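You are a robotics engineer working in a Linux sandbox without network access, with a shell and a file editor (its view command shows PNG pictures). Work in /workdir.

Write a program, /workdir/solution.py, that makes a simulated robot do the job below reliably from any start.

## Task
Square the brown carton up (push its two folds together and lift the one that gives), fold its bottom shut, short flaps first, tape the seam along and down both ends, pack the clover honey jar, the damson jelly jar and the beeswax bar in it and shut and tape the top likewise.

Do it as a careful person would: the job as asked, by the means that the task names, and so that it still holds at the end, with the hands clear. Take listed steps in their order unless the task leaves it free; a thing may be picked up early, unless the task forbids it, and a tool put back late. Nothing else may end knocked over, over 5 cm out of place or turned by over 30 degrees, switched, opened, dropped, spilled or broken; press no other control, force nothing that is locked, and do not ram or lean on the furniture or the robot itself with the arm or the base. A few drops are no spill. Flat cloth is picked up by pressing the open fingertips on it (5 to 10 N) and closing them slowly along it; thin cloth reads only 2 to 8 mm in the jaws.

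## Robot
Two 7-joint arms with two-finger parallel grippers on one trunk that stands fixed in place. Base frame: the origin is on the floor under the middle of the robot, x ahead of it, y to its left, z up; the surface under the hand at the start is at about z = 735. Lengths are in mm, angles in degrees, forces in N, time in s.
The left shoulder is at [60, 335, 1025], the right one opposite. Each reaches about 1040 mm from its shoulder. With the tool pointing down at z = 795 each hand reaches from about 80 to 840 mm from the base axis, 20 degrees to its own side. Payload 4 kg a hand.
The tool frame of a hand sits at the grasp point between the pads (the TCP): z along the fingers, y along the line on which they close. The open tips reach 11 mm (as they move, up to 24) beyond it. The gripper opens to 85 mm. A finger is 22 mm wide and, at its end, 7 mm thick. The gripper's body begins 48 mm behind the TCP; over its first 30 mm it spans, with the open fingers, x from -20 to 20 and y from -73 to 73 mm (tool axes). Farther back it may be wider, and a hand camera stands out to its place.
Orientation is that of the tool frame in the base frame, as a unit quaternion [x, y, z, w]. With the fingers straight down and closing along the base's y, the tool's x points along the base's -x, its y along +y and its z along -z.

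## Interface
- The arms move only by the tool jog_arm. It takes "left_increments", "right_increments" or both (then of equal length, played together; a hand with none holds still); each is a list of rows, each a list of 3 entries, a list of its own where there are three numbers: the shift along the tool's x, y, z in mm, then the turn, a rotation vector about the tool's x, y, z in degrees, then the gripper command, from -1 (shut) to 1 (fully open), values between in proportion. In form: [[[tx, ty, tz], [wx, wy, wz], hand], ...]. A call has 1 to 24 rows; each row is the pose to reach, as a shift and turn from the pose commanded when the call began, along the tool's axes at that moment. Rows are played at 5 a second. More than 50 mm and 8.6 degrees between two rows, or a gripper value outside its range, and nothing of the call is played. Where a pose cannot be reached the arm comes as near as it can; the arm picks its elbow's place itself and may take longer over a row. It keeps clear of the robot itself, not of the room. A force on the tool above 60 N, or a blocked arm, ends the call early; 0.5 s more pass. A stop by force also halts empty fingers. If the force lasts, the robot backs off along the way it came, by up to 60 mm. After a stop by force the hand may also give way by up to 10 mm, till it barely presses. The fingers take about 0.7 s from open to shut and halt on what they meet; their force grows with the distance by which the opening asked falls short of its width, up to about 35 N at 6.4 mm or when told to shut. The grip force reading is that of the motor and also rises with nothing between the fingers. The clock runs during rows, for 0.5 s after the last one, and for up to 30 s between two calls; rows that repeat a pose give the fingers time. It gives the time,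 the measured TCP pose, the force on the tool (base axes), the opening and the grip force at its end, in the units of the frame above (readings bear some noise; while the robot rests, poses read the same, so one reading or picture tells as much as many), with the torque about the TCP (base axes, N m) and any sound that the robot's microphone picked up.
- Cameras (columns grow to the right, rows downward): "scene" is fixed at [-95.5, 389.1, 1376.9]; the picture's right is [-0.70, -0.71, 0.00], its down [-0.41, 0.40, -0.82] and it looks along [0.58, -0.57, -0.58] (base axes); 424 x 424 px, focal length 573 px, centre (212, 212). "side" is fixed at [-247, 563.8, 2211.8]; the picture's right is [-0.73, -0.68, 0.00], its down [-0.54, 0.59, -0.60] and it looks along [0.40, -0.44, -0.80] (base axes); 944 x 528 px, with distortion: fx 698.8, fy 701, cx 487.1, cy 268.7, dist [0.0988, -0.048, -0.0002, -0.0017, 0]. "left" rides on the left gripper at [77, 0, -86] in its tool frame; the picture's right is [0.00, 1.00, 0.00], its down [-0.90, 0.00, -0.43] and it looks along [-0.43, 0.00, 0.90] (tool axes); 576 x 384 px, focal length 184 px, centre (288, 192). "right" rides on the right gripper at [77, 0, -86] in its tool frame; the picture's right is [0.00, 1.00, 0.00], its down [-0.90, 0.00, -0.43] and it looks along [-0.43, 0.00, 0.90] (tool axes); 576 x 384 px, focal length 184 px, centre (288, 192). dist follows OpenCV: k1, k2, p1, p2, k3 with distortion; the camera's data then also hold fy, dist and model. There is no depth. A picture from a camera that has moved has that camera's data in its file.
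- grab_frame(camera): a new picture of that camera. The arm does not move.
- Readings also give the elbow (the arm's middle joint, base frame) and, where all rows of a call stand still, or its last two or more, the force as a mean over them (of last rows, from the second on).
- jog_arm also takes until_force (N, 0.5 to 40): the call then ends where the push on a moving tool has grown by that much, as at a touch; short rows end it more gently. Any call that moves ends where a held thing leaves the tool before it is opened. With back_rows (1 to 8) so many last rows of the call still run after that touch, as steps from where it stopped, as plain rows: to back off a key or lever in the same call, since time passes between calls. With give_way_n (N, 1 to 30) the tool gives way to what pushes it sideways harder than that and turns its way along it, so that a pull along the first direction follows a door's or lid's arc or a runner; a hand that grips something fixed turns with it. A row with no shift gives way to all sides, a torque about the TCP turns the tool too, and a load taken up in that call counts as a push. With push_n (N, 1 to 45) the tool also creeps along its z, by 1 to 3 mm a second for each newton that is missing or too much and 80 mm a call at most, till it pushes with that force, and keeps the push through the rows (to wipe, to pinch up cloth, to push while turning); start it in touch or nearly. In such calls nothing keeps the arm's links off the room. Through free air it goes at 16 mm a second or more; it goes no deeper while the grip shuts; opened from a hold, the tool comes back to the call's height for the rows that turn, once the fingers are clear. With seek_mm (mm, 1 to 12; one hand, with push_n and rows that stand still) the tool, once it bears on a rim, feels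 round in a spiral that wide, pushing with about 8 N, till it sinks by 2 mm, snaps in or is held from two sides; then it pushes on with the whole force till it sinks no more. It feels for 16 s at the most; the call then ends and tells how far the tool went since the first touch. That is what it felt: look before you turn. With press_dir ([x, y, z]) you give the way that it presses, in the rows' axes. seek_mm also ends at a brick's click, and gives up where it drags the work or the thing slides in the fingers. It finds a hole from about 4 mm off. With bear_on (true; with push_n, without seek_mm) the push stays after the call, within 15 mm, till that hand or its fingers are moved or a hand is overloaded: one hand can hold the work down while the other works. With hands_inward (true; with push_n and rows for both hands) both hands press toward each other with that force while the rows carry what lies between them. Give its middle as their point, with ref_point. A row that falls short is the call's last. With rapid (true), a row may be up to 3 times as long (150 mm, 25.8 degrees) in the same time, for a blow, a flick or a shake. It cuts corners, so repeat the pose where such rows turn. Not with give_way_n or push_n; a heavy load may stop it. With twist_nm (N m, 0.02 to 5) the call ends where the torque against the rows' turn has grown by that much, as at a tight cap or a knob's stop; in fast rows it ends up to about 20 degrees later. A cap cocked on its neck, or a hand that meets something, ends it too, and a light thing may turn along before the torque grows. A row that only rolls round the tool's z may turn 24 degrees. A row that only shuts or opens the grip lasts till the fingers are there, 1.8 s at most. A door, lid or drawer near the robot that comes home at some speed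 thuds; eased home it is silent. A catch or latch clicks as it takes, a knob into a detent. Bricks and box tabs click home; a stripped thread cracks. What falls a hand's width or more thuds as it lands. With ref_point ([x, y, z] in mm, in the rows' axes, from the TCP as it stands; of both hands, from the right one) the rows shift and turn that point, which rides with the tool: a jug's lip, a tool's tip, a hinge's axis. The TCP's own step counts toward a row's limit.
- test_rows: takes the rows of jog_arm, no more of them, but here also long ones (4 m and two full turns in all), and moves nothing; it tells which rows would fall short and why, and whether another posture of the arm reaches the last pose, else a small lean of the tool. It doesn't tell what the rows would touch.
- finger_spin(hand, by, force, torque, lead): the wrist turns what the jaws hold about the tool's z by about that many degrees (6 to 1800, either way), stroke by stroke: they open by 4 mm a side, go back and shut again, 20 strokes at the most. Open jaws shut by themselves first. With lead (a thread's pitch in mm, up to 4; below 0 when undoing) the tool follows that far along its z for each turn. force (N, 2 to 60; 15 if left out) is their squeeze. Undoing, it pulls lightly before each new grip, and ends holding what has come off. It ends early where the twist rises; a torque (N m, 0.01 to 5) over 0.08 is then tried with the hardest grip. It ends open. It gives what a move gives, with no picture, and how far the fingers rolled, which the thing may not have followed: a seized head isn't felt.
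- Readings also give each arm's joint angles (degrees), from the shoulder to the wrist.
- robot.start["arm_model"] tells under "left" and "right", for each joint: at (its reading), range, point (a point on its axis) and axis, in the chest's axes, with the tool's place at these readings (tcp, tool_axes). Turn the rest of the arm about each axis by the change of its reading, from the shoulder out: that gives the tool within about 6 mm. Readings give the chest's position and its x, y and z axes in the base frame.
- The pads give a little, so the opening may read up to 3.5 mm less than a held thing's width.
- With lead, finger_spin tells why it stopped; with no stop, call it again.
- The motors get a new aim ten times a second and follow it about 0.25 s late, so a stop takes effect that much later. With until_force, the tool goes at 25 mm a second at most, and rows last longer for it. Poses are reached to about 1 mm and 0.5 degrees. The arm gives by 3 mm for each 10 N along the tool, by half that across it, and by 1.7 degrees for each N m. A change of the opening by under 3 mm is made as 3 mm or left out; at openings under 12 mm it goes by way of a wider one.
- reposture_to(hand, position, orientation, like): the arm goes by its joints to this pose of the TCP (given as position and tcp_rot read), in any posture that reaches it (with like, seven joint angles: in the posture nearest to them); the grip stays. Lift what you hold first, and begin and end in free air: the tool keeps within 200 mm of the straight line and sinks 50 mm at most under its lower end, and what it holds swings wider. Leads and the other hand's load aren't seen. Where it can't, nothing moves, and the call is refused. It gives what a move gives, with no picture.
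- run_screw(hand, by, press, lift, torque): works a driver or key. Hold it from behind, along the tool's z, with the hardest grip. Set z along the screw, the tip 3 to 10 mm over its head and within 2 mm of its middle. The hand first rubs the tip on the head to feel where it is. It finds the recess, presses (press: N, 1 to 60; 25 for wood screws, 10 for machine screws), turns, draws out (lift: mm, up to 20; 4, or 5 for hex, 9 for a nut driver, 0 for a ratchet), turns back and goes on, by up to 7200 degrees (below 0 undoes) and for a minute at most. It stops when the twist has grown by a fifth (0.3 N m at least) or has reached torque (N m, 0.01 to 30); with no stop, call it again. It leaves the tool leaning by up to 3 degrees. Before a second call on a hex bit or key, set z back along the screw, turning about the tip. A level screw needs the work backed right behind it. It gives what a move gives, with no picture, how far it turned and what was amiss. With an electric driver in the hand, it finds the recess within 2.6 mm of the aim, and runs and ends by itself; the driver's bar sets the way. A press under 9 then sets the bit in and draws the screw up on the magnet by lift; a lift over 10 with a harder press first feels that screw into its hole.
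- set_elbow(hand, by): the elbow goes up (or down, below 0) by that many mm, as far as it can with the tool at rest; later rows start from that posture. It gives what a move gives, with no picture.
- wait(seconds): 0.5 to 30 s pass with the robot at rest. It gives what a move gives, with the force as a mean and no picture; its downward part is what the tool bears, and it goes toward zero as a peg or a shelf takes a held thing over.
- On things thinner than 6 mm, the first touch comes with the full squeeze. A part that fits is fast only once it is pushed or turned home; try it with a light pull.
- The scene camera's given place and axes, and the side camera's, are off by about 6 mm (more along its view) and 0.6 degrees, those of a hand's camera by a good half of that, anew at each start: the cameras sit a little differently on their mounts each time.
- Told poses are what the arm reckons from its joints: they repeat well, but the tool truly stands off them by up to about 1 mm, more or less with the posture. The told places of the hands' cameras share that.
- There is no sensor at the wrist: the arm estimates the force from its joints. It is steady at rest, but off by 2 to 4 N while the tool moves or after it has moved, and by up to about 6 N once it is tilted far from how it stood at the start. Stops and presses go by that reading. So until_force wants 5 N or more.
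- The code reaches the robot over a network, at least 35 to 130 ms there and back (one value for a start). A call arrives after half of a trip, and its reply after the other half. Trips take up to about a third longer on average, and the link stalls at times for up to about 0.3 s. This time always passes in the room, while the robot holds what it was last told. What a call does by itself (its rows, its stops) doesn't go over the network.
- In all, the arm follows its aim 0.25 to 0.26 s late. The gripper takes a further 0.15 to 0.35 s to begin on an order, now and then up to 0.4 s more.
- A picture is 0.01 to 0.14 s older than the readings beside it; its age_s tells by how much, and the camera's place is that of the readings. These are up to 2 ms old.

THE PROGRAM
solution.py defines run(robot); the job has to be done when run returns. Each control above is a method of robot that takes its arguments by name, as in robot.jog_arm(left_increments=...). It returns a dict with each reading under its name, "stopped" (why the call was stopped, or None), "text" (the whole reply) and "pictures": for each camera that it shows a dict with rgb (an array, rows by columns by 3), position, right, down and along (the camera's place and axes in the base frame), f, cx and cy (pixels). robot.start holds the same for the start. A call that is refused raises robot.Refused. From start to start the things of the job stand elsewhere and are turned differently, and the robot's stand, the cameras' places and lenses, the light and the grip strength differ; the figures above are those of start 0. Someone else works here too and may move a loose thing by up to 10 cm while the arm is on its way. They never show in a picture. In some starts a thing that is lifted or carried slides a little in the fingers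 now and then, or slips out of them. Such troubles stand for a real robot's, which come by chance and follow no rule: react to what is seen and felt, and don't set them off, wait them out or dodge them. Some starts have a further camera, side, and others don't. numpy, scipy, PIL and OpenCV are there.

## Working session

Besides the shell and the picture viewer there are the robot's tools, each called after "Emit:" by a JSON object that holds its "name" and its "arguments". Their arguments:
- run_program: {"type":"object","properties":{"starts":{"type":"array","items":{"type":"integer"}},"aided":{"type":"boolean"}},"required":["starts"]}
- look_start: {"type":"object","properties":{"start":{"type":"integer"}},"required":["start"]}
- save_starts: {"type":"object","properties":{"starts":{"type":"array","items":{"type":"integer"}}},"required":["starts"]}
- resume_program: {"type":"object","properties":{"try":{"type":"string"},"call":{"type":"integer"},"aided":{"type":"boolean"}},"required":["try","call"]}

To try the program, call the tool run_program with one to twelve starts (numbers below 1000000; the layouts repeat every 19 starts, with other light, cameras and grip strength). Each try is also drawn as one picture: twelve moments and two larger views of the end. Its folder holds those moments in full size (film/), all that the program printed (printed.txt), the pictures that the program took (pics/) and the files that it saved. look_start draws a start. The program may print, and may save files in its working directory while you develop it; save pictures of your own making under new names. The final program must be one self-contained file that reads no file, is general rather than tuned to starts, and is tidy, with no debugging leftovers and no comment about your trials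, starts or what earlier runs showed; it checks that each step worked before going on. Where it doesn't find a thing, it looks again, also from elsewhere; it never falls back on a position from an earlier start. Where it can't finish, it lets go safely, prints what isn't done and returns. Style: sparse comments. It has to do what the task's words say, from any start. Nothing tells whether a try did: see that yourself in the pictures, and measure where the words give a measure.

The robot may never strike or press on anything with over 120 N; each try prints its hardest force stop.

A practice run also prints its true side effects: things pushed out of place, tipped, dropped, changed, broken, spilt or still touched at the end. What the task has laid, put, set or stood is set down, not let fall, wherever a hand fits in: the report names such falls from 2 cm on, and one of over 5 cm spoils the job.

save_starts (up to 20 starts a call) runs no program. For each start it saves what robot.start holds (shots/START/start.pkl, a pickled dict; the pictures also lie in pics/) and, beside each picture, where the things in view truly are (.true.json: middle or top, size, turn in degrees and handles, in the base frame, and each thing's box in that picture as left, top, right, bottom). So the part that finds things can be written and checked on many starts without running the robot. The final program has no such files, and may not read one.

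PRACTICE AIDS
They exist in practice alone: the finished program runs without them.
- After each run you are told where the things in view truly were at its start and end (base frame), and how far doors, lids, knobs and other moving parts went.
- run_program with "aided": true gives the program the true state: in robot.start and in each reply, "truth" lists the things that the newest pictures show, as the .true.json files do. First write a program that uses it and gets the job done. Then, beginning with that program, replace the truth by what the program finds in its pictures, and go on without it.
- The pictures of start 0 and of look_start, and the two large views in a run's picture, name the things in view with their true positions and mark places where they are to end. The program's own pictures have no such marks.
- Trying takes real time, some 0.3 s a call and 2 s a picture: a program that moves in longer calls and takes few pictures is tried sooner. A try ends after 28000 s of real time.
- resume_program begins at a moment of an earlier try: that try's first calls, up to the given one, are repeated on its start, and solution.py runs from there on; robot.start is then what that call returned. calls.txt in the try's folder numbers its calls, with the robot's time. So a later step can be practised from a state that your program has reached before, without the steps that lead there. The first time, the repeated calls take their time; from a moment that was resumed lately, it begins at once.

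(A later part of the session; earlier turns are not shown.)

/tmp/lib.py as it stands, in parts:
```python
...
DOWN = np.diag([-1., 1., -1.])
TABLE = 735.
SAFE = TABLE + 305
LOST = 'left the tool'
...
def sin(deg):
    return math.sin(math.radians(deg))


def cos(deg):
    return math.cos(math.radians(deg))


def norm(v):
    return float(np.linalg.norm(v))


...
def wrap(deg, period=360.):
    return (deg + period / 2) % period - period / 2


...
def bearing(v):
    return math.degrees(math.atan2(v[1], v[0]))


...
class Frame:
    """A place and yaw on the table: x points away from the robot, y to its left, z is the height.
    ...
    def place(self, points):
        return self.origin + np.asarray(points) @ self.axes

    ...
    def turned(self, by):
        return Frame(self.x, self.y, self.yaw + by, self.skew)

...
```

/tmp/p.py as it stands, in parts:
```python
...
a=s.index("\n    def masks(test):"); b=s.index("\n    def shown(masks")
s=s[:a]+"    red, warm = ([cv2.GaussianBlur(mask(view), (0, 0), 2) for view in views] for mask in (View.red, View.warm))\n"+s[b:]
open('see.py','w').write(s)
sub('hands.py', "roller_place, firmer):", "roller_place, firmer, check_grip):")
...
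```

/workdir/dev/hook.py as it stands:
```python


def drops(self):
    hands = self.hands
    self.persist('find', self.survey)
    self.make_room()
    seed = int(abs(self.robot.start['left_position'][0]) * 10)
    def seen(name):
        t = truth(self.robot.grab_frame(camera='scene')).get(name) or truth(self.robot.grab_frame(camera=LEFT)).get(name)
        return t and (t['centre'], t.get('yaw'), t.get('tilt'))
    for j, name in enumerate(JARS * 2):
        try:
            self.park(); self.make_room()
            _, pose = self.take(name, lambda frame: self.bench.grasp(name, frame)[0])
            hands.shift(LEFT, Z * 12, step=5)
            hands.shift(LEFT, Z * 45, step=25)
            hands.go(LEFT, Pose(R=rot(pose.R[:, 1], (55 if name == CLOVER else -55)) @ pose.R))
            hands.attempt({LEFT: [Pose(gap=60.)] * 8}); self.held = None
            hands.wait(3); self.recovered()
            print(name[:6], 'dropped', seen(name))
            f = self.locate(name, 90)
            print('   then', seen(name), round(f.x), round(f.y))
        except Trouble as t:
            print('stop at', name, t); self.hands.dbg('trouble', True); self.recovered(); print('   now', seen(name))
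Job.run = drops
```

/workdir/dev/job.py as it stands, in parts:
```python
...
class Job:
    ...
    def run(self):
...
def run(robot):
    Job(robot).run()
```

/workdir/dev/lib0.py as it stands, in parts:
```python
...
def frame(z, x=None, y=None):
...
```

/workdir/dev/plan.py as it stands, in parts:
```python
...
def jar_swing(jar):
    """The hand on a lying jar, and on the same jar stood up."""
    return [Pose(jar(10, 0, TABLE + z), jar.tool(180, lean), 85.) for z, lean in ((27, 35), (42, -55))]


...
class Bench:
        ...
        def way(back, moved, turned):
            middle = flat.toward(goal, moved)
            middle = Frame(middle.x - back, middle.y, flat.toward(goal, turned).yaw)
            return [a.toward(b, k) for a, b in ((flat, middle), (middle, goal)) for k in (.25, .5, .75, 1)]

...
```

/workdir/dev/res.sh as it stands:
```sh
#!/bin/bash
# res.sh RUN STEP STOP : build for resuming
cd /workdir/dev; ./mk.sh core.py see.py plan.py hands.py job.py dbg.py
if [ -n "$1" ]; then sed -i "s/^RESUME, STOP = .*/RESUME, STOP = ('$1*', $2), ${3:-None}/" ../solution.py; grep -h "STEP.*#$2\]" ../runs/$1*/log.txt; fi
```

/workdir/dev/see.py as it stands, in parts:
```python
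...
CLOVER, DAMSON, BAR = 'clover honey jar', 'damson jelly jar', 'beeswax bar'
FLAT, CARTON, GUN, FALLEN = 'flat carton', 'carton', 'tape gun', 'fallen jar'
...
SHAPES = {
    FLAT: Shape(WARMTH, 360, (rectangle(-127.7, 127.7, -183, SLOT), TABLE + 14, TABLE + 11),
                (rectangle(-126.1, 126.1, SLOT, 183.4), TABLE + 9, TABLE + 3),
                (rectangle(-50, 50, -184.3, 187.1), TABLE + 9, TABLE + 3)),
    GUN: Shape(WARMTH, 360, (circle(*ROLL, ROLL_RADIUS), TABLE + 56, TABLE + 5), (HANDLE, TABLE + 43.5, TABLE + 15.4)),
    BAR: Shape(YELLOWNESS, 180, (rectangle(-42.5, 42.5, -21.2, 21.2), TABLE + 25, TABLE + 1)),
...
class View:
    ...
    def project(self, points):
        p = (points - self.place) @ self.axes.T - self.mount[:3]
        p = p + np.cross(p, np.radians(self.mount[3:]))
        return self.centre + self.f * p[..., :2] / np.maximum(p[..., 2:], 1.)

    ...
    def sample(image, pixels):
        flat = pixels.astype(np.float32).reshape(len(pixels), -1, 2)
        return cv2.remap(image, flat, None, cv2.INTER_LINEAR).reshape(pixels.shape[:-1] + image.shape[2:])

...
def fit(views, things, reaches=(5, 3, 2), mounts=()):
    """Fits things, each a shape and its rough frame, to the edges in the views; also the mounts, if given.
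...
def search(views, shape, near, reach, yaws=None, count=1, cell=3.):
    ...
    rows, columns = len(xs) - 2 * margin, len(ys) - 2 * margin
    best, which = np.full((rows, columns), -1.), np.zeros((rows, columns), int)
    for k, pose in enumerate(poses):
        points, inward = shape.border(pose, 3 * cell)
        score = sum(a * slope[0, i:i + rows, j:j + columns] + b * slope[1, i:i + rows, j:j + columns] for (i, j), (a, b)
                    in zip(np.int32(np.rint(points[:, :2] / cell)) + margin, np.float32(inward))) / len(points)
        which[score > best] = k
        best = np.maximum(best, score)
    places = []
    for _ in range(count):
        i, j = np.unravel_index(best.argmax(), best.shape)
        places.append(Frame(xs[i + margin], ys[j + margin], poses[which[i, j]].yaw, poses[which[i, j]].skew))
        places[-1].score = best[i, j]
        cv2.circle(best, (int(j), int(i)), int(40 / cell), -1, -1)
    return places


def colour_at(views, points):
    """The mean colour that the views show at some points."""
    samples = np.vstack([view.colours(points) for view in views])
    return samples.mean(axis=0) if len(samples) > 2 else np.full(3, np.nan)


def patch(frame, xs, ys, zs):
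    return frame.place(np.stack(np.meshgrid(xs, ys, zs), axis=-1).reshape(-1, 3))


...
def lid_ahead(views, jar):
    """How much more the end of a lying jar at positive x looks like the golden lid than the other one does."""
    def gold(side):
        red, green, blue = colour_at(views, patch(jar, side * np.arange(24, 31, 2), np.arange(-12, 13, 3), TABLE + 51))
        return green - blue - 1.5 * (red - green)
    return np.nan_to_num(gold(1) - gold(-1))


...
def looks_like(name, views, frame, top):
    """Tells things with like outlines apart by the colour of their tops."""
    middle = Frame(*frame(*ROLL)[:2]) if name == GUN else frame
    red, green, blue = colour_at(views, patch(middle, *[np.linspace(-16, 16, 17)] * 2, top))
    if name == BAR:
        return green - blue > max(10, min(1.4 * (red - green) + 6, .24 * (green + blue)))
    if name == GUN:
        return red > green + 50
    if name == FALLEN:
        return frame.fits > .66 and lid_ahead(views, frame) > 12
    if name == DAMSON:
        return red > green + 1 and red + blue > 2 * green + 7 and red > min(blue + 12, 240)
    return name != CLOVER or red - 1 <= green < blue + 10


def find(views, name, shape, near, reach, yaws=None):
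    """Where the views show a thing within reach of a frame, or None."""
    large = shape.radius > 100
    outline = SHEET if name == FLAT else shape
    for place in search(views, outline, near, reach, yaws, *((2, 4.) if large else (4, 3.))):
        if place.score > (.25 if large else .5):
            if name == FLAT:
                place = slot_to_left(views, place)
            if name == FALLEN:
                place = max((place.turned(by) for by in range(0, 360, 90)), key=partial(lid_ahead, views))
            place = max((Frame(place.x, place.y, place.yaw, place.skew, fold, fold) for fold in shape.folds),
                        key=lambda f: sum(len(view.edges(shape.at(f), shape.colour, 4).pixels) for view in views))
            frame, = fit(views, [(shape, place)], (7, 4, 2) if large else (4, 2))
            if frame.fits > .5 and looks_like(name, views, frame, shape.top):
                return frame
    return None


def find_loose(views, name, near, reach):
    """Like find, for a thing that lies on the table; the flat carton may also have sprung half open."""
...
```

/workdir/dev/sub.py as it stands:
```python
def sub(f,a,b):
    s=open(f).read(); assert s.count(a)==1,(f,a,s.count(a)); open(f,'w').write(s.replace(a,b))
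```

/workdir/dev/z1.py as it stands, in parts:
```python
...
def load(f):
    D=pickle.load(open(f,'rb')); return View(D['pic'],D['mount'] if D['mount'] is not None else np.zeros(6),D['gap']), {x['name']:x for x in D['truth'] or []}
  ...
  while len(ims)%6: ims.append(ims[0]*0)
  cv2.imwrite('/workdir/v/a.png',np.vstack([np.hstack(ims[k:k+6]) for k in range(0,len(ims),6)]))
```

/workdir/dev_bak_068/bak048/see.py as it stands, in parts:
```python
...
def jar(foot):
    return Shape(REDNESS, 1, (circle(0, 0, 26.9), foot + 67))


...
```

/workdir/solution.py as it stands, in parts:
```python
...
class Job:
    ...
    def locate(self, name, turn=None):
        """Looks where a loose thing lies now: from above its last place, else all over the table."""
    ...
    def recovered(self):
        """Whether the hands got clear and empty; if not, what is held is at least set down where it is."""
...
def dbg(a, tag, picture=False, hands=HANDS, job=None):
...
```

```bash
cd /workdir/runs; for s in 3 8 9 15; do echo == $s; grep -E "fallen|NOTE|LOST|trouble\]|stood|gripped|\[set" -A1 069_start$s/log.txt | grep -vE "^--|ST[0-9]|find (bee|dam|clo)|parked|^   r " | cut -c1-170 | awk '/find fallen/{l=$0; next} {if(l){print l; l=""}; print}' | awk '/\[fallen/{p=1} /\[trouble/{print; getline; print; p=0} /\[stood/{p=0} p' > /tmp/o$s.txt; done; tail -14 /tmp/o3.txt; echo; sed -n '15,34p' /tmp/o8.txt; echo; tail -12 /tmp/o8.txt; echo; head -12 /tmp/o9.txt; echo; head -24 /tmp/o15.txt
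```

```text
== 3
== 8
== 9
== 15
   l [377.5 242.  866.6] lag [ 0.2  0.1 -0.4] F [-0.7 -1.9  1. ] T [ 0.2 -0.2 -0. ] 85.1 0 20 -19 123 10 39 46
[gripped] t=514.5 n=316
   l [377.8 242.  767. ] lag [0.5 0.1 0. ] F [-1.8 -0.6  1.1] T [ 0.1 -0.2 -0. ] 53.1 8 34 -10 128 18 19 38
[set] t=526.1 n=319
   l [380.9 215.5 766.8] lag [0. 0. 0.] F [-1.8 -0.8  1. ] T [ 0.1 -0.3  0.2] 53.1 31 35 16 127 -25 21 -85
   find fallen jar 381.0 216.3 269.9 sk 0.0 fits 0.90 seen 1.00
[again fallen jar 1.6 0.64 1.00] t=542.4 n=328
   l [380.9 206.  861.9] lag [-0.1 -0.3 -0.1] F [-3.9  0.2  0.4] T [-0.1 -0.2 -0.4] 85.1 53 36 14 107 20 62 37
[gripped] t=551.4 n=331
   l [380.9 205.8 762. ] lag [-0.1 -0.5  0. ] F [-2.5 -0.1  1.8] T [ 0.  -0.3 -0.3] 53.1 52 49 13 108 21 50 32
[set] t=559.6 n=333
   l [380.3 205.2 777.4] lag [-0.7 -1.1  1.4] F [-0.4 -2.4  5.1] T [0.2 0.1 0.4] 53.1 -57 72 -51 123 -2 23 116
[trouble] t=656.1 n=401
   l [  55.1  260.1 1043.6] lag [0. 0. 0.] F [-1.2 -1.2  1.4] T [ 0.3  0.  -0.1] 85.1 31 -40 -14 128 -9 92 34

   l [441.3 181.8 779.3] lag [0. 0. 0.] F [-0.1  2.3  2.5] T [-0.  -0.2  0.2] 53.0 -51 74 -54 115 -1 26 108
[fallen (627.161852221139, 203.00999770716857, -71.38602555042682, np.float64(0.9819819819819819))] t=282.6 n=175
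   find fallen jar 627.6 200.3 -72.7 sk -0.0 fits 1.00 seen 1.00
[again fallen jar 1.7 0.79 1.00] t=292.7 n=182
   l [628.1 200.2 867.2] lag [ 0.5 -0.1  0.2] F [ 0.   1.2 -0.8] T [-0.1 -0.1 -0.1] 84.7 3 48 -19 70 16 64 139
[gripped] t=301.5 n=185
   l [627.5 200.7 767.3] lag [-0.1  0.4  0.3] F [0.7 0.9 0.4] T [-0.   0.1 -0. ] 66.3 4 55 -17 75 17 52 138
   LOST 304.4 stopped in row 11 (left hand): t move go stand_jar_up
[trouble] t=304.4 n=186
   l [599.7 214.7 848.7] lag [0. 0. 0.] F [-1.5  1.7 -1.3] T [-0.2 -0.3 -0. ] 47.9 -1 46 -24 79 20 59 154
[fallen (429.9299094556003, 198.34112828388567, 109.878008156712, np.float64(0.9545454545454546))] t=376.3 n=236
   find fallen jar 430.8 195.9 109.3 sk -0.0 fits 0.93 seen 1.00
[again fallen jar 1.6 0.78 1.00] t=385.6 n=243
   l [430.8 195.8 866.8] lag [-0.  -0.1 -0.2] F [-1.   1.4 -0.2] T [-0.1 -0.3 -0. ] 85.3 6 27 -18 111 12 44 39
[gripped] t=394.6 n=246
   l [430.9 195.6 766.8] lag [ 0.1 -0.3 -0.2] F [ 0.   0.3 -0.7] T [ 0.1 -0.2  0.1] 53.0 11 38 -12 116 17 27 34
[set] t=405.8 n=249
   l [440.5 194.6 766.6] lag [ 0.5 -0.4  0.6] F [ 0.2  0.1 -0.4] T [-0.  0.  0.] 53.0 33 39 20 115 -25 30 -86
   find fallen jar 440.0 191.4 270.7 sk 0.0 fits 0.98 seen 1.00
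[again fallen jar 1.7 0.64 1.00] t=421.6 n=258

   l [609.1 193.9 767.4] lag [0.2 0.1 0.4] F [-0.8  0.6  1. ] T [-0.1 -0.1 -0.1] 66.0 16 52 4 80 -4 48 -13
[set] t=551.5 n=339
   l [580.6 194.5 773.4] lag [0. 0. 0.] F [ 0.1  0.4 -1.6] T [-0.1  0.1 -0.2] 66.0 16 48 3 87 -3 45 -12
   find fallen jar 580.8 192.4 270.5 sk -0.0 fits 0.93 seen 1.00
[again fallen jar 1.1 0.97 1.00] t=565.1 n=348
   l [581.3 182.8 862.2] lag [0.4 0.4 0.2] F [-1.7 -0.5 -1.5] T [ 0.2 -0.3 -0.1] 85.3 29 55 -5 64 33 84 46
[gripped] t=574.3 n=351
   l [580.2 182.6 762.2] lag [-0.7  0.2  0.2] F [-0.2 -0.1 -0.3] T [ 0.   0.1 -0.1] 53.0 30 63 -4 67 34 75 41
[set] t=581.6 n=353
   l [580.8 182.2 780. ] lag [-0.1 -0.2  4. ] F [-0.9  5.1  5.2] T [-0.2 -0.3  0. ] 53.0 -40 78 -56 87 2 43 102
[trouble] t=671.7 n=411
   l [  38.1  262.3 1043. ] lag [0. 0. 0.] F [ 0.5  2.8 -1.9] T [-0.4  0.  -0.1] 84.7 71 -37 -10 128 -6 89 -1

[trouble] t=221.3 n=128
   l [  86.3 -241.4 1040.8] lag [0. 0. 0.] F [-1.2  0.  -0.7] T [ 0.1 -0.1 -0.2] 85.0 75 41 -30 52 19 91 -10
[fallen (528.4483877956985, 251.29825488943084, 109.72259962431345, np.float64(0.9719626168224299))] t=256.2 n=155
   find fallen jar 529.0 249.1 110.7 sk -0.0 fits 1.00 seen 1.00
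[again fallen jar 1.6 0.83 1.00] t=265.7 n=162
   l [530. 250. 867.] lag [1.  0.9 0. ] F [-0.7  0.   0.1] T [ 0.1 -0.2 -0.2] 85.0 -1 35 -16 95 12 51 49
[gripped] t=274.9 n=165
   l [529.9 250.4 766.6] lag [ 0.9  1.3 -0.4] F [ 0.3 -0.6 -0.2] T [0.2 0.  0. ] 53.3 1 45 -13 100 15 37 46
[set] t=286.2 n=168
   l [341.1 116.  766.6] lag [1.1 1.  0.6] F [ 0.8 -0.5 -1.9] T [ 0.1  0.1 -0. ] 53.3 50 36 18 124 -26 24 -101
   find fallen jar 342.4 115.7 270.2 sk 0.0 fits 1.00 seen 1.00
[again fallen jar 1.5 0.67 1.00] t=302.3 n=177

[fallen (512.9159064318061, 134.90880677186038, 250.59083000833482, np.float64(0.9722222222222222))] t=190.8 n=133
   find fallen jar 511.5 132.4 249.7 sk -0.0 fits 0.69 seen 1.00
[again fallen jar 2.2 0.85 1.00] t=199.9 n=140
   l [512.1 132.6 867.2] lag [0.6 0.2 0.2] F [1.1 0.3 1.6] T [-0.2  0.1 -0.1] 85.2 15 44 -34 88 45 70 44
[gripped] t=208.8 n=143
   l [511.7 131.8 766.9] lag [ 0.2 -0.6 -0.1] F [1.1 1.4 0.4] T [-0.2  0.   0. ] 53.6 18 53 -29 92 51 59 37
[set] t=217.3 n=146
   l [340.3 114.8 766.7] lag [ 0.3 -0.2  0.7] F [ 0.8  0.2 -0.3] T [-0.1  0.1 -0.2] 53.6 29 46 -29 110 42 54 4
   find fallen jar 349.9 116.3 270.4 sk 0.0 fits 0.88 seen 1.00
[again fallen jar 2.0 0.91 1.00] t=229.0 n=155
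   l [349.8 106.4 862.1] lag [-0.2  0.1  0.1] F [-0.9  1.6  1.2] T [-0.3 -0.1 -0.3] 84.8 34 47 -34 94 38 84 7
[gripped] t=238.0 n=158
   l [350.1 105.8 762. ] lag [ 0.1 -0.5  0. ] F [-0.1  1.   0.3] T [-0.1 -0.1 -0.3] 53.2 36 57 -30 96 42 74 1
[set] t=245.2 n=160
   l [350.2 105.3 778.6] lag [ 0.2 -1.   2.6] F [ 0.1 -1.2  4.5] T [ 0.2 -0.2  0.4] 53.2 -44 76 -54 134 65 -1 40
[trouble] t=273.1 n=180
   l [ 522.6  129.9 1064.9] lag [-0.4 -0.1 -0.1] F [-1.6  0.2  0.1] T [-0.1 -0.3 -0. ] 85.2 20 27 -5 68 2 85 -25
[fallen None] t=299.9 n=206
[trouble] t=299.9 n=206
   l [ 523.1  130.1 1065.3] lag [0.1 0.1 0.3] F [-0.5 -0.7 -0.7] T [ 0.1 -0.  -0.2] 85.2 21 27 -4 67 2 86 -25
[fallen None] t=327.5 n=232
[trouble] t=327.5 n=232
   l [ 522.7  129.4 1064.7] lag [-0.3 -0.6 -0.3] F [-1.3 -0.6  0.7] T [-0.  -0.3 -0. ] 85.2 20 27 -5 68 2 85 -25
[fallen None] t=354.9 n=258
```

```bash
cd /workdir/runs; for s in 3 8 9; do echo == $s; grep -vE "ST[0-9]|parked|^   [lr] |^  File|^    " 069_start$s/log.txt | grep -B7 "NOTE.*out of reach" | cut -c1-150 | tail -12; done; grep -n "ST[0-9]\|find fallen" 069_start15/log.txt | cut -c1-60 | grep -B2 "find fallen" | head -12
```

```text
== 3
[again damson jelly jar 0.9 1.00 1.00] t=603.0 n=367
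[gripped] t=612.0 n=370
   find clover honey jar 381.8 206.6 -0.5 sk -0.0 fits 0.96 seen 1.00
   find beeswax bar 621.8 115.3 -73.2 sk 0.0 fits 1.00 seen 1.00
   find damson jelly jar None
   find damson jelly jar None
   find damson jelly jar -28.7 229.9 5.2 sk 0.0 fits 0.58 seen 0.03
   NOTE ["left hand out of reach, approached as far as the arm can: row 12 (row 12: the arm would meet the robot's body; short by 43.0 mm and 7.0 degr
== 8
[again damson jelly jar 1.4 0.94 1.00] t=614.8 n=377
[gripped] t=623.8 n=380
   find clover honey jar 449.8 180.0 -6.5 sk 0.0 fits 0.71 seen 1.00
   find beeswax bar 520.2 113.1 -12.6 sk 0.0 fits 1.00 seen 1.00
   find damson jelly jar None
   find damson jelly jar None
   find damson jelly jar -36.3 228.1 -1.8 sk 0.0 fits 0.58 seen 0.04
   NOTE ["left hand out of reach, approached as far as the arm can: row 12 (row 12: the arm would meet the robot's body; short by 32.0 mm and 5.0 degr
== 9
   NOTE ['right hand out of reach, approached as far as the arm can: row 10 (row 10: joint 6, 7 at its end (1 is at the shoulder); short by 4.0 mm and
[odd] t=6.1 n=3
   NOTE ['right hand out of reach, approached as far as the arm can: row 1 (row 1: joint 6, 7 at its end (1 is at the shoulder); short by 19.0 mm and 
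--
[again clover honey jar 0.9 1.00 1.00] t=164.3 n=94
[gripped] t=173.4 n=97
   find damson jelly jar 460.0 136.7 -0.3 sk 0.0 fits 1.00 seen 1.00
   find beeswax bar 619.5 115.3 18.1 sk -0.0 fits 1.00 seen 1.00
   find clover honey jar None
   find clover honey jar None
   find clover honey jar -139.2 -689.5 0.7 sk 0.0 fits 0.54 seen 0.01
   NOTE ['left hand out of reach, approached as far as the arm can: row 14 (row 14: the arm would meet the other arm; short by 17.0 mm and 3.0 degrees
115:   ST31 bbf=0 btf=0 ftf=0 lbf=0 ltf=0 lw=2 rtf=-0 | box 
116:   ST32 bbf=0 btf=0 ftf=0 lbf=0 ltf=0 lw=2 rtf=-0 | box 
119:   find fallen jar 512.9 134.9 250.6 sk 0.0 fits 0.97 se
124:   ST33 bbf=0 btf=0 lbf=0 ltf=0 lw=2 rbf=-0 rtf=-0 | box
127:   find fallen jar 511.5 132.4 249.7 sk -0.0 fits 0.69 s
128:   ST34 btf=0 fbf=0 ftf=0 lbf=0 ltf=0 lw=2 rtf=-0 | box 
135:   ST35 bbf=0 btf=0 fbf=0 ftf=0 lbf=0 lw=2 rbf=-0 rtf=-0
138:   find fallen jar 349.9 116.3 270.4 sk 0.0 fits 0.88 se
--
194:   ST50 bbf=0 btf=0 ftf=0 lbf=0 ltf=0 lw=2 rtf=-0 | box 
195:   ST51 bbf=0 btf=0 ftf=0 lbf=0 ltf=0 lw=2 rtf=-0 | box 
198:   find fallen jar None
```

```bash
cd /workdir/dev; python3 - <<'E'
from z1 import *
ims=[]
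for n in (27,29,31,33,34,35):
    f=f'/workdir/runs/069_start15/d0{n}_left.pkl'; v,T=load(f); t=T[CLOVER]; c=np.array(t['centre']); px=v.project(c)
    im=np.pad(cv2.imread(f[:-3]+'png'),((40,40),(40,40),(0,0))); x,y=np.int32(px)+40
    ims.append(cv2.resize(im[y-32:y+32,x-32:x+32],None,fx=4,fy=4,interpolation=cv2.INTER_CUBIC))
    r=Frame(c[0],c[1],t['yaw']-90)
    print(n,t['yaw'],*[np.int32(colour_at([v],patch(r,x,np.arange(-12,13,3),TABLE+51))) for x in (-30,-26,-15,0,15,20,24,28,32)])
cv2.imwrite('/workdir/v/a.png',np.hstack(ims))
E
```

```text
27 161.0 [254 240 145] [254 246 147] [254 254 192] [254 254 217] [254 253 197] [247 240 186] [245 240 187] [243 243 205] [214 226 229]
29 161.0 [254 244 170] [254 248 172] [254 253 201] [254 253 195] [254 251 196] [254 251 203] [254 254 220] [254 254 232] [248 252 245]
31 161.0 [253 233 139] [254 236 124] [254 246 163] [254 252 203] [254 246 186] [254 245 181] [255 252 188] [254 253 198] [245 247 229]
33 161.0 [254 248 138] [254 249 125] [254 254 165] [254 254 198] [254 254 200] [254 253 203] [254 254 225] [254 254 238] [252 254 249]
34 161.0 [255 252 171] [254 254 194] [254 242 142] [254 252 219] [254 251 222] [250 242 220] [234 222 186] [253 252 227] [251 252 238]
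35 -180.0 [254 244 164] [254 248 141] [254 252 151] [254 254 199] [254 254 200] [253 251 197] [254 254 208] [254 254 206] [254 254 223]
```

View /workdir/v/a.png

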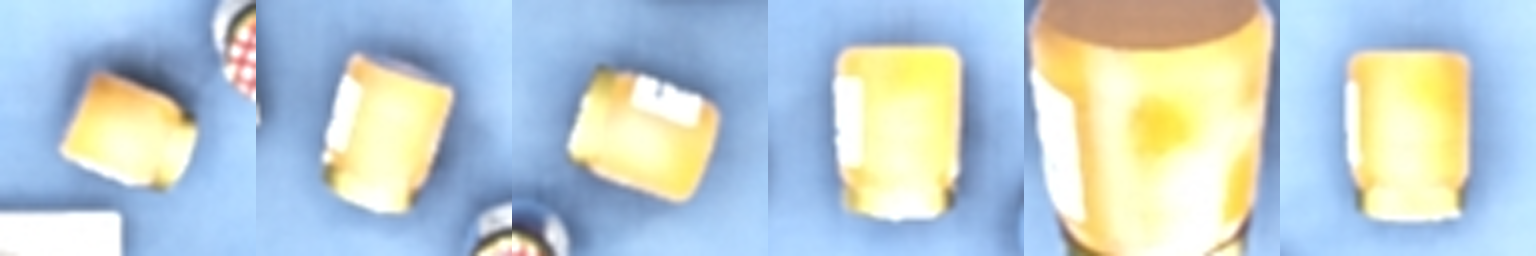

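```bash
cd /workdir/dev; python3 - <<'E'
from sub import sub
sub('see.py','''    """How much more the end of a lying jar at positive x looks like the golden lid than the other one does."""
    def gold(side):
        red, green, blue = colour_at(views, patch(jar, side * np.arange(24, 31, 2), np.arange(-12, 13, 3), TABLE + 51))
        return green - blue - 1.5 * (red - green)
    return np.nan_to_num(gold(1) - gold(-1))
''','''    """By how much the hue of a lying jar turns from purple or amber to the lid's gold toward positive x."""
    def hue(side):
        band = [(side * x, 24 * sin(a), TABLE + 27 + 24 * cos(a)) for x in (25, 27, 29) for a in range(-60, 61, 10)]
        red, green, blue = colour_at(views, jar.place(band))
        return bearing((2 * red - green - blue, 1.73 * (green - blue))) if red > green else math.nan
    return np.nan_to_num(hue(1) - hue(-1))
''')
sub('see.py',"frame.fits > .66 and lid_ahead(views, frame) > 12","frame.fits > .66 and lid_ahead(views, frame) > 1")
sub('see.py',"""    places = []
    for _ in range(count):""","""    places = []
    best[xs[margin:-margin] < TABLE_BEGINS] = -1
    for _ in range(count):""")
sub('see.py',"if frame.fits > .5 and looks_like(","if frame.fits > .5 and frame.seen * len(views) > .3 and looks_like(")
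sub('core.py',"TABLE = 735.\n","TABLE, TABLE_BEGINS = 735., 150.\n")
E
cat core.py see.py plan.py hands.py > /tmp/lib.py; cat > z2.py <<'E'
from z1 import *
from multiprocessing import Pool
def one(run):
    out=[]; fs=sorted(glob.glob(f'/workdir/runs/{run}/d*_left.pkl'))
    if '067' in run: fs=fs[:32]
    res={}
    for f in fs:
        v,T=load(f)
        for n in (CLOVER,DAMSON):
            t=T.get(n)
            if t and t.get('tilt')==90:
                c=np.array(t['centre']); px=v.project(c); d=norm(v.place-c)
                if v.sample(v.clear,px[None])[0]<.9 or not 330<d<450: continue
                near=Frame(c[0]+20,c[1]-15)
                r=find([v],FALLEN,SHAPES[FALLEN],near,45); u=find_loose([v],n,near,60)
                res.setdefault((n[:3],int(c[0]),int(c[1]),t['yaw']),[]).append((r and '%.0f/%.2f/%.0f'%(wrap(r.yaw),r.fits,lid_ahead([v],r)) or '-')+('U' if u else ''))
    return [f'{run[-7:]} {k} '+' '.join(l[:7]) for k,l in res.items()]
for o in Pool(8).map(one,['067_start60']+[f'068_start{s}' for s in (1,2,3,5)]+[f'069_start{s}' for s in (3,8,9,15)]): print(*o,sep='\n')
E
python3 z2.py
```

```text
start60 ('clo', 315, 256, -107.0) 162/1.00/12 161/1.00/13 162/1.00/12 160/1.00/12 162/1.00/14 160/1.00/12
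_start1 ('dam', 383, 247, 106.0) -165/0.97/118 -166/0.97/139 -165/0.95/114 -163/0.82/125 -162/0.84/128 -162/0.87/125 -164/0.97/129
_start1 ('clo', 545, 166, -76.0) 13/0.92/15 14/1.00/13 14/0.98/13
_start2 ('clo', 373, 354, 96.0) 6/0.85/14 8/0.89/12 9/0.91/14
_start2 ('dam', 469, 161, 78.0) -14/0.82/115 -11/1.00/123 -11/1.00/121U -12/0.95/111 -11/0.96/113 -11/0.96/113 -11/0.95/112
_start3 ('clo', 343, 193, 138.0) -132/1.00/12 -133/1.00/16 -133/1.00/12 -134/0.95/12 -134/0.97/13 -135/1.00/13 -132/1.00/12
_start3 ('dam', 397, 79, -80.0) -169/1.00/107 -170/1.00/105 - -170/1.00/107
_start5 ('clo', 595, 129, 111.0) 22/0.88/12 21/0.78/10 21/0.74/8 - 21/0.90/11 22/0.80/12 -
_start5 ('dam', 596, 45, 95.0) -170/0.98/108 -173/1.00/123 -173/0.90/125
_start3 ('clo', 377, 251, -165.0) - 105/0.92/13 - -
_start3 ('clo', 362, 215, 0.0) -90/1.00/11
_start3 ('dam', 470, 97, 14.0) -76/0.98/108 -75/1.00/103 -76/1.00/111 -75/1.00/119 -75/1.00/112
_start3 ('dam', 480, 114, 0.0) -90/1.00/108
_start3 ('clo', 376, 242, 18.0) 108/0.78/10 108/1.00/15 - 108/0.75/9
_start3 ('clo', 380, 216, -180.0) -90/0.90/13
_start3 ('dam', 492, 89, 19.0) -70/1.00/103 -71/0.97/96 -69/1.00/106 -70/1.00/113
_start8 ('clo', 438, 181, 14.0) 105/1.00/9 105/0.89/10 105/0.97/11 104/1.00/14 104/0.97/8
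_start8 ('clo', 442, 193, -180.0) -90/1.00/10
_start8 ('dam', 627, 201, -161.0) -72/0.95/89 -70/1.00/106 -72/0.98/95U -73/1.00/86
_start8 ('dam', 610, 195, -176.0) -88/0.97/102 -86/0.92/89 -86/0.95/91 -88/1.00/99 -87/1.00/93 -86/0.81/91U -85/0.89/89U
_start8 ('clo', 431, 197, -160.0) 110/1.00/8 111/1.00/9 109/1.00/13 110/0.84/11 -
_start8 ('clo', 440, 193, 0.0) -89/0.95/8
_start8 ('dam', 581, 194, 180.0) -90/0.93/86
_start8 ('dam', 590, 168, -160.0) -72/1.00/83 -73/1.00/103 -72/1.00/88
_start9 ('clo', 528, 251, 21.0) 110/1.00/11 110/0.97/11 110/1.00/14 110/0.94/12 110/0.94/13 110/0.97/13 111/1.00/9
_start9 ('clo', 342, 117, 180.0) -90/1.00/12
_start9 ('dam', 461, 120, -5.0) -95/1.00/128 -95/1.00/138 -95/1.00/132 -95/1.00/133 -97/1.00/140 -95/1.00/136 -94/1.00/140
_start9 ('dam', 460, 116, 0.0) -90/1.00/133
_start9 ('clo', 373, 254, -162.0) 108/1.00/12 108/0.90/13 - 108/0.97/9
_start9 ('clo', 341, 115, 0.0) -90/1.00/13
_start9 ('dam', 481, 105, 1.0) -90/1.00/131 -90/1.00/141 -91/1.00/134 -90/1.00/129 -90/1.00/131
_start9 ('dam', 501, 116, 1.0) -90/1.00/127
start15 ('clo', 513, 134, 161.0) 71/0.81/3 - 71/1.00/4 71/1.00/4 -108/0.86/2
start15 ('clo', 349, 117, -180.0) 90/0.82/6
```

```bash
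cd /workdir/dev; python3 - <<'E'
from sub import sub
sub('see.py',"""                place = max((place.turned(by) for by in range(0, 360, 90)), key=partial(lid_ahead, views))
""","""                ways = [fit(views, [(shape, place.turned(by))], (4, 2))[0] for by in range(0, 360, 90)]
                place = max(ways, key=lambda way: way.fits + min(lid_ahead(views, way), 8) / 30)
""")
sub('see.py',"""        return red > green + 1 and red + blue > 2 * green + 7 and red > min(blue + 12, 240)
""","""        return red > green + 1 and red + blue > 2 * green + 7 and (red > 240 or red - blue > max(12, .6 * (red - green)))
""")
E
cat core.py see.py plan.py hands.py > /tmp/lib.py; python3 z2.py | grep -E " -( |$)|U|start15|/[0-7]( |$)"
```

```text
_start2 ('dam', 469, 161, 78.0) -14/0.83/115 -11/1.00/123 -10/1.00/121U -12/0.98/111 -11/0.95/113 -11/0.95/113 -11/0.95/112
_start3 ('clo', 377, 251, -165.0) 105/0.95/9 105/0.92/13 105/1.00/13 105/0.90/7
_start8 ('dam', 627, 201, -161.0) -72/1.00/89 -70/1.00/106 -72/0.98/95U -73/1.00/86
_start8 ('dam', 610, 195, -176.0) -89/1.00/102 -86/0.90/89 -87/0.93/92 -88/1.00/99 -87/1.00/92 -86/0.83/92U -85/0.89/89U
_start8 ('clo', 431, 197, -160.0) 110/1.00/8 110/1.00/9 110/1.00/13 110/0.86/11 109/0.93/7
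start15 ('clo', 513, 134, 161.0) 71/0.83/3 - 71/1.00/4 71/1.00/4 -110/0.67/2
start15 ('clo', 349, 117, -180.0) 91/0.82/6
```

```bash
cd /workdir; python3 - <<'E'
import cv2,numpy as np,glob
a=cv2.imread('start0/pics/000_side.png'); b=cv2.imread('runs/069_start9/film.png'); print(b.shape)
cv2.imwrite('v/a.png',a)
E
```

```text
(1000, 1280, 3)
```

View /workdir/v/a.png

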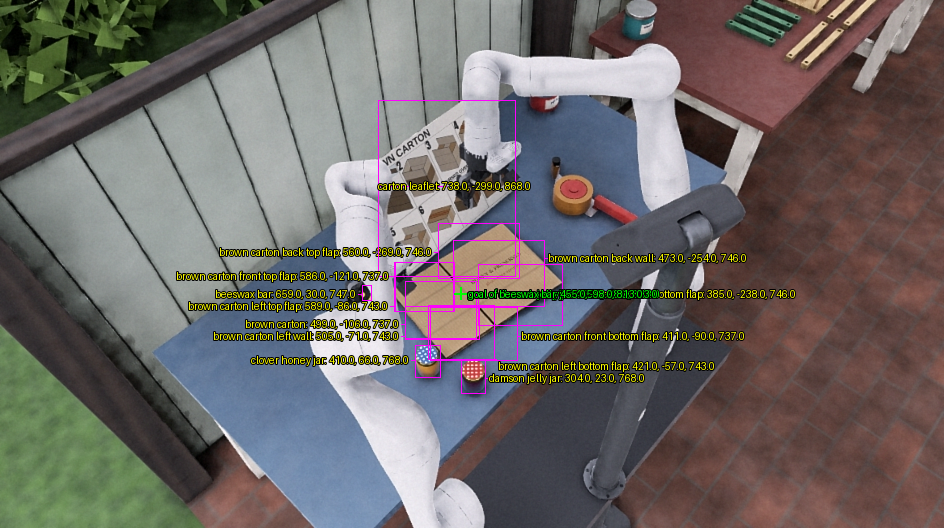

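```bash
cd /workdir/dev; python3 - <<'E'
from sub import sub
sub('plan.py',"((27, 35), (42, -55))","((27, 42), (42, -48))")
sub('hook.py',"""            f = self.locate(name, 90)
""","""            try: f = self.locate(name, 90)
            except Trouble as t:
                print('   retry', t); self.hands.dbg('trouble', True); self.recovered(); f = self.locate(name, 90)
""")
E
cp hook.py hook_topple.py
./res.sh; cat hook.py >> ../solution.py
```

```text
(no output)
```

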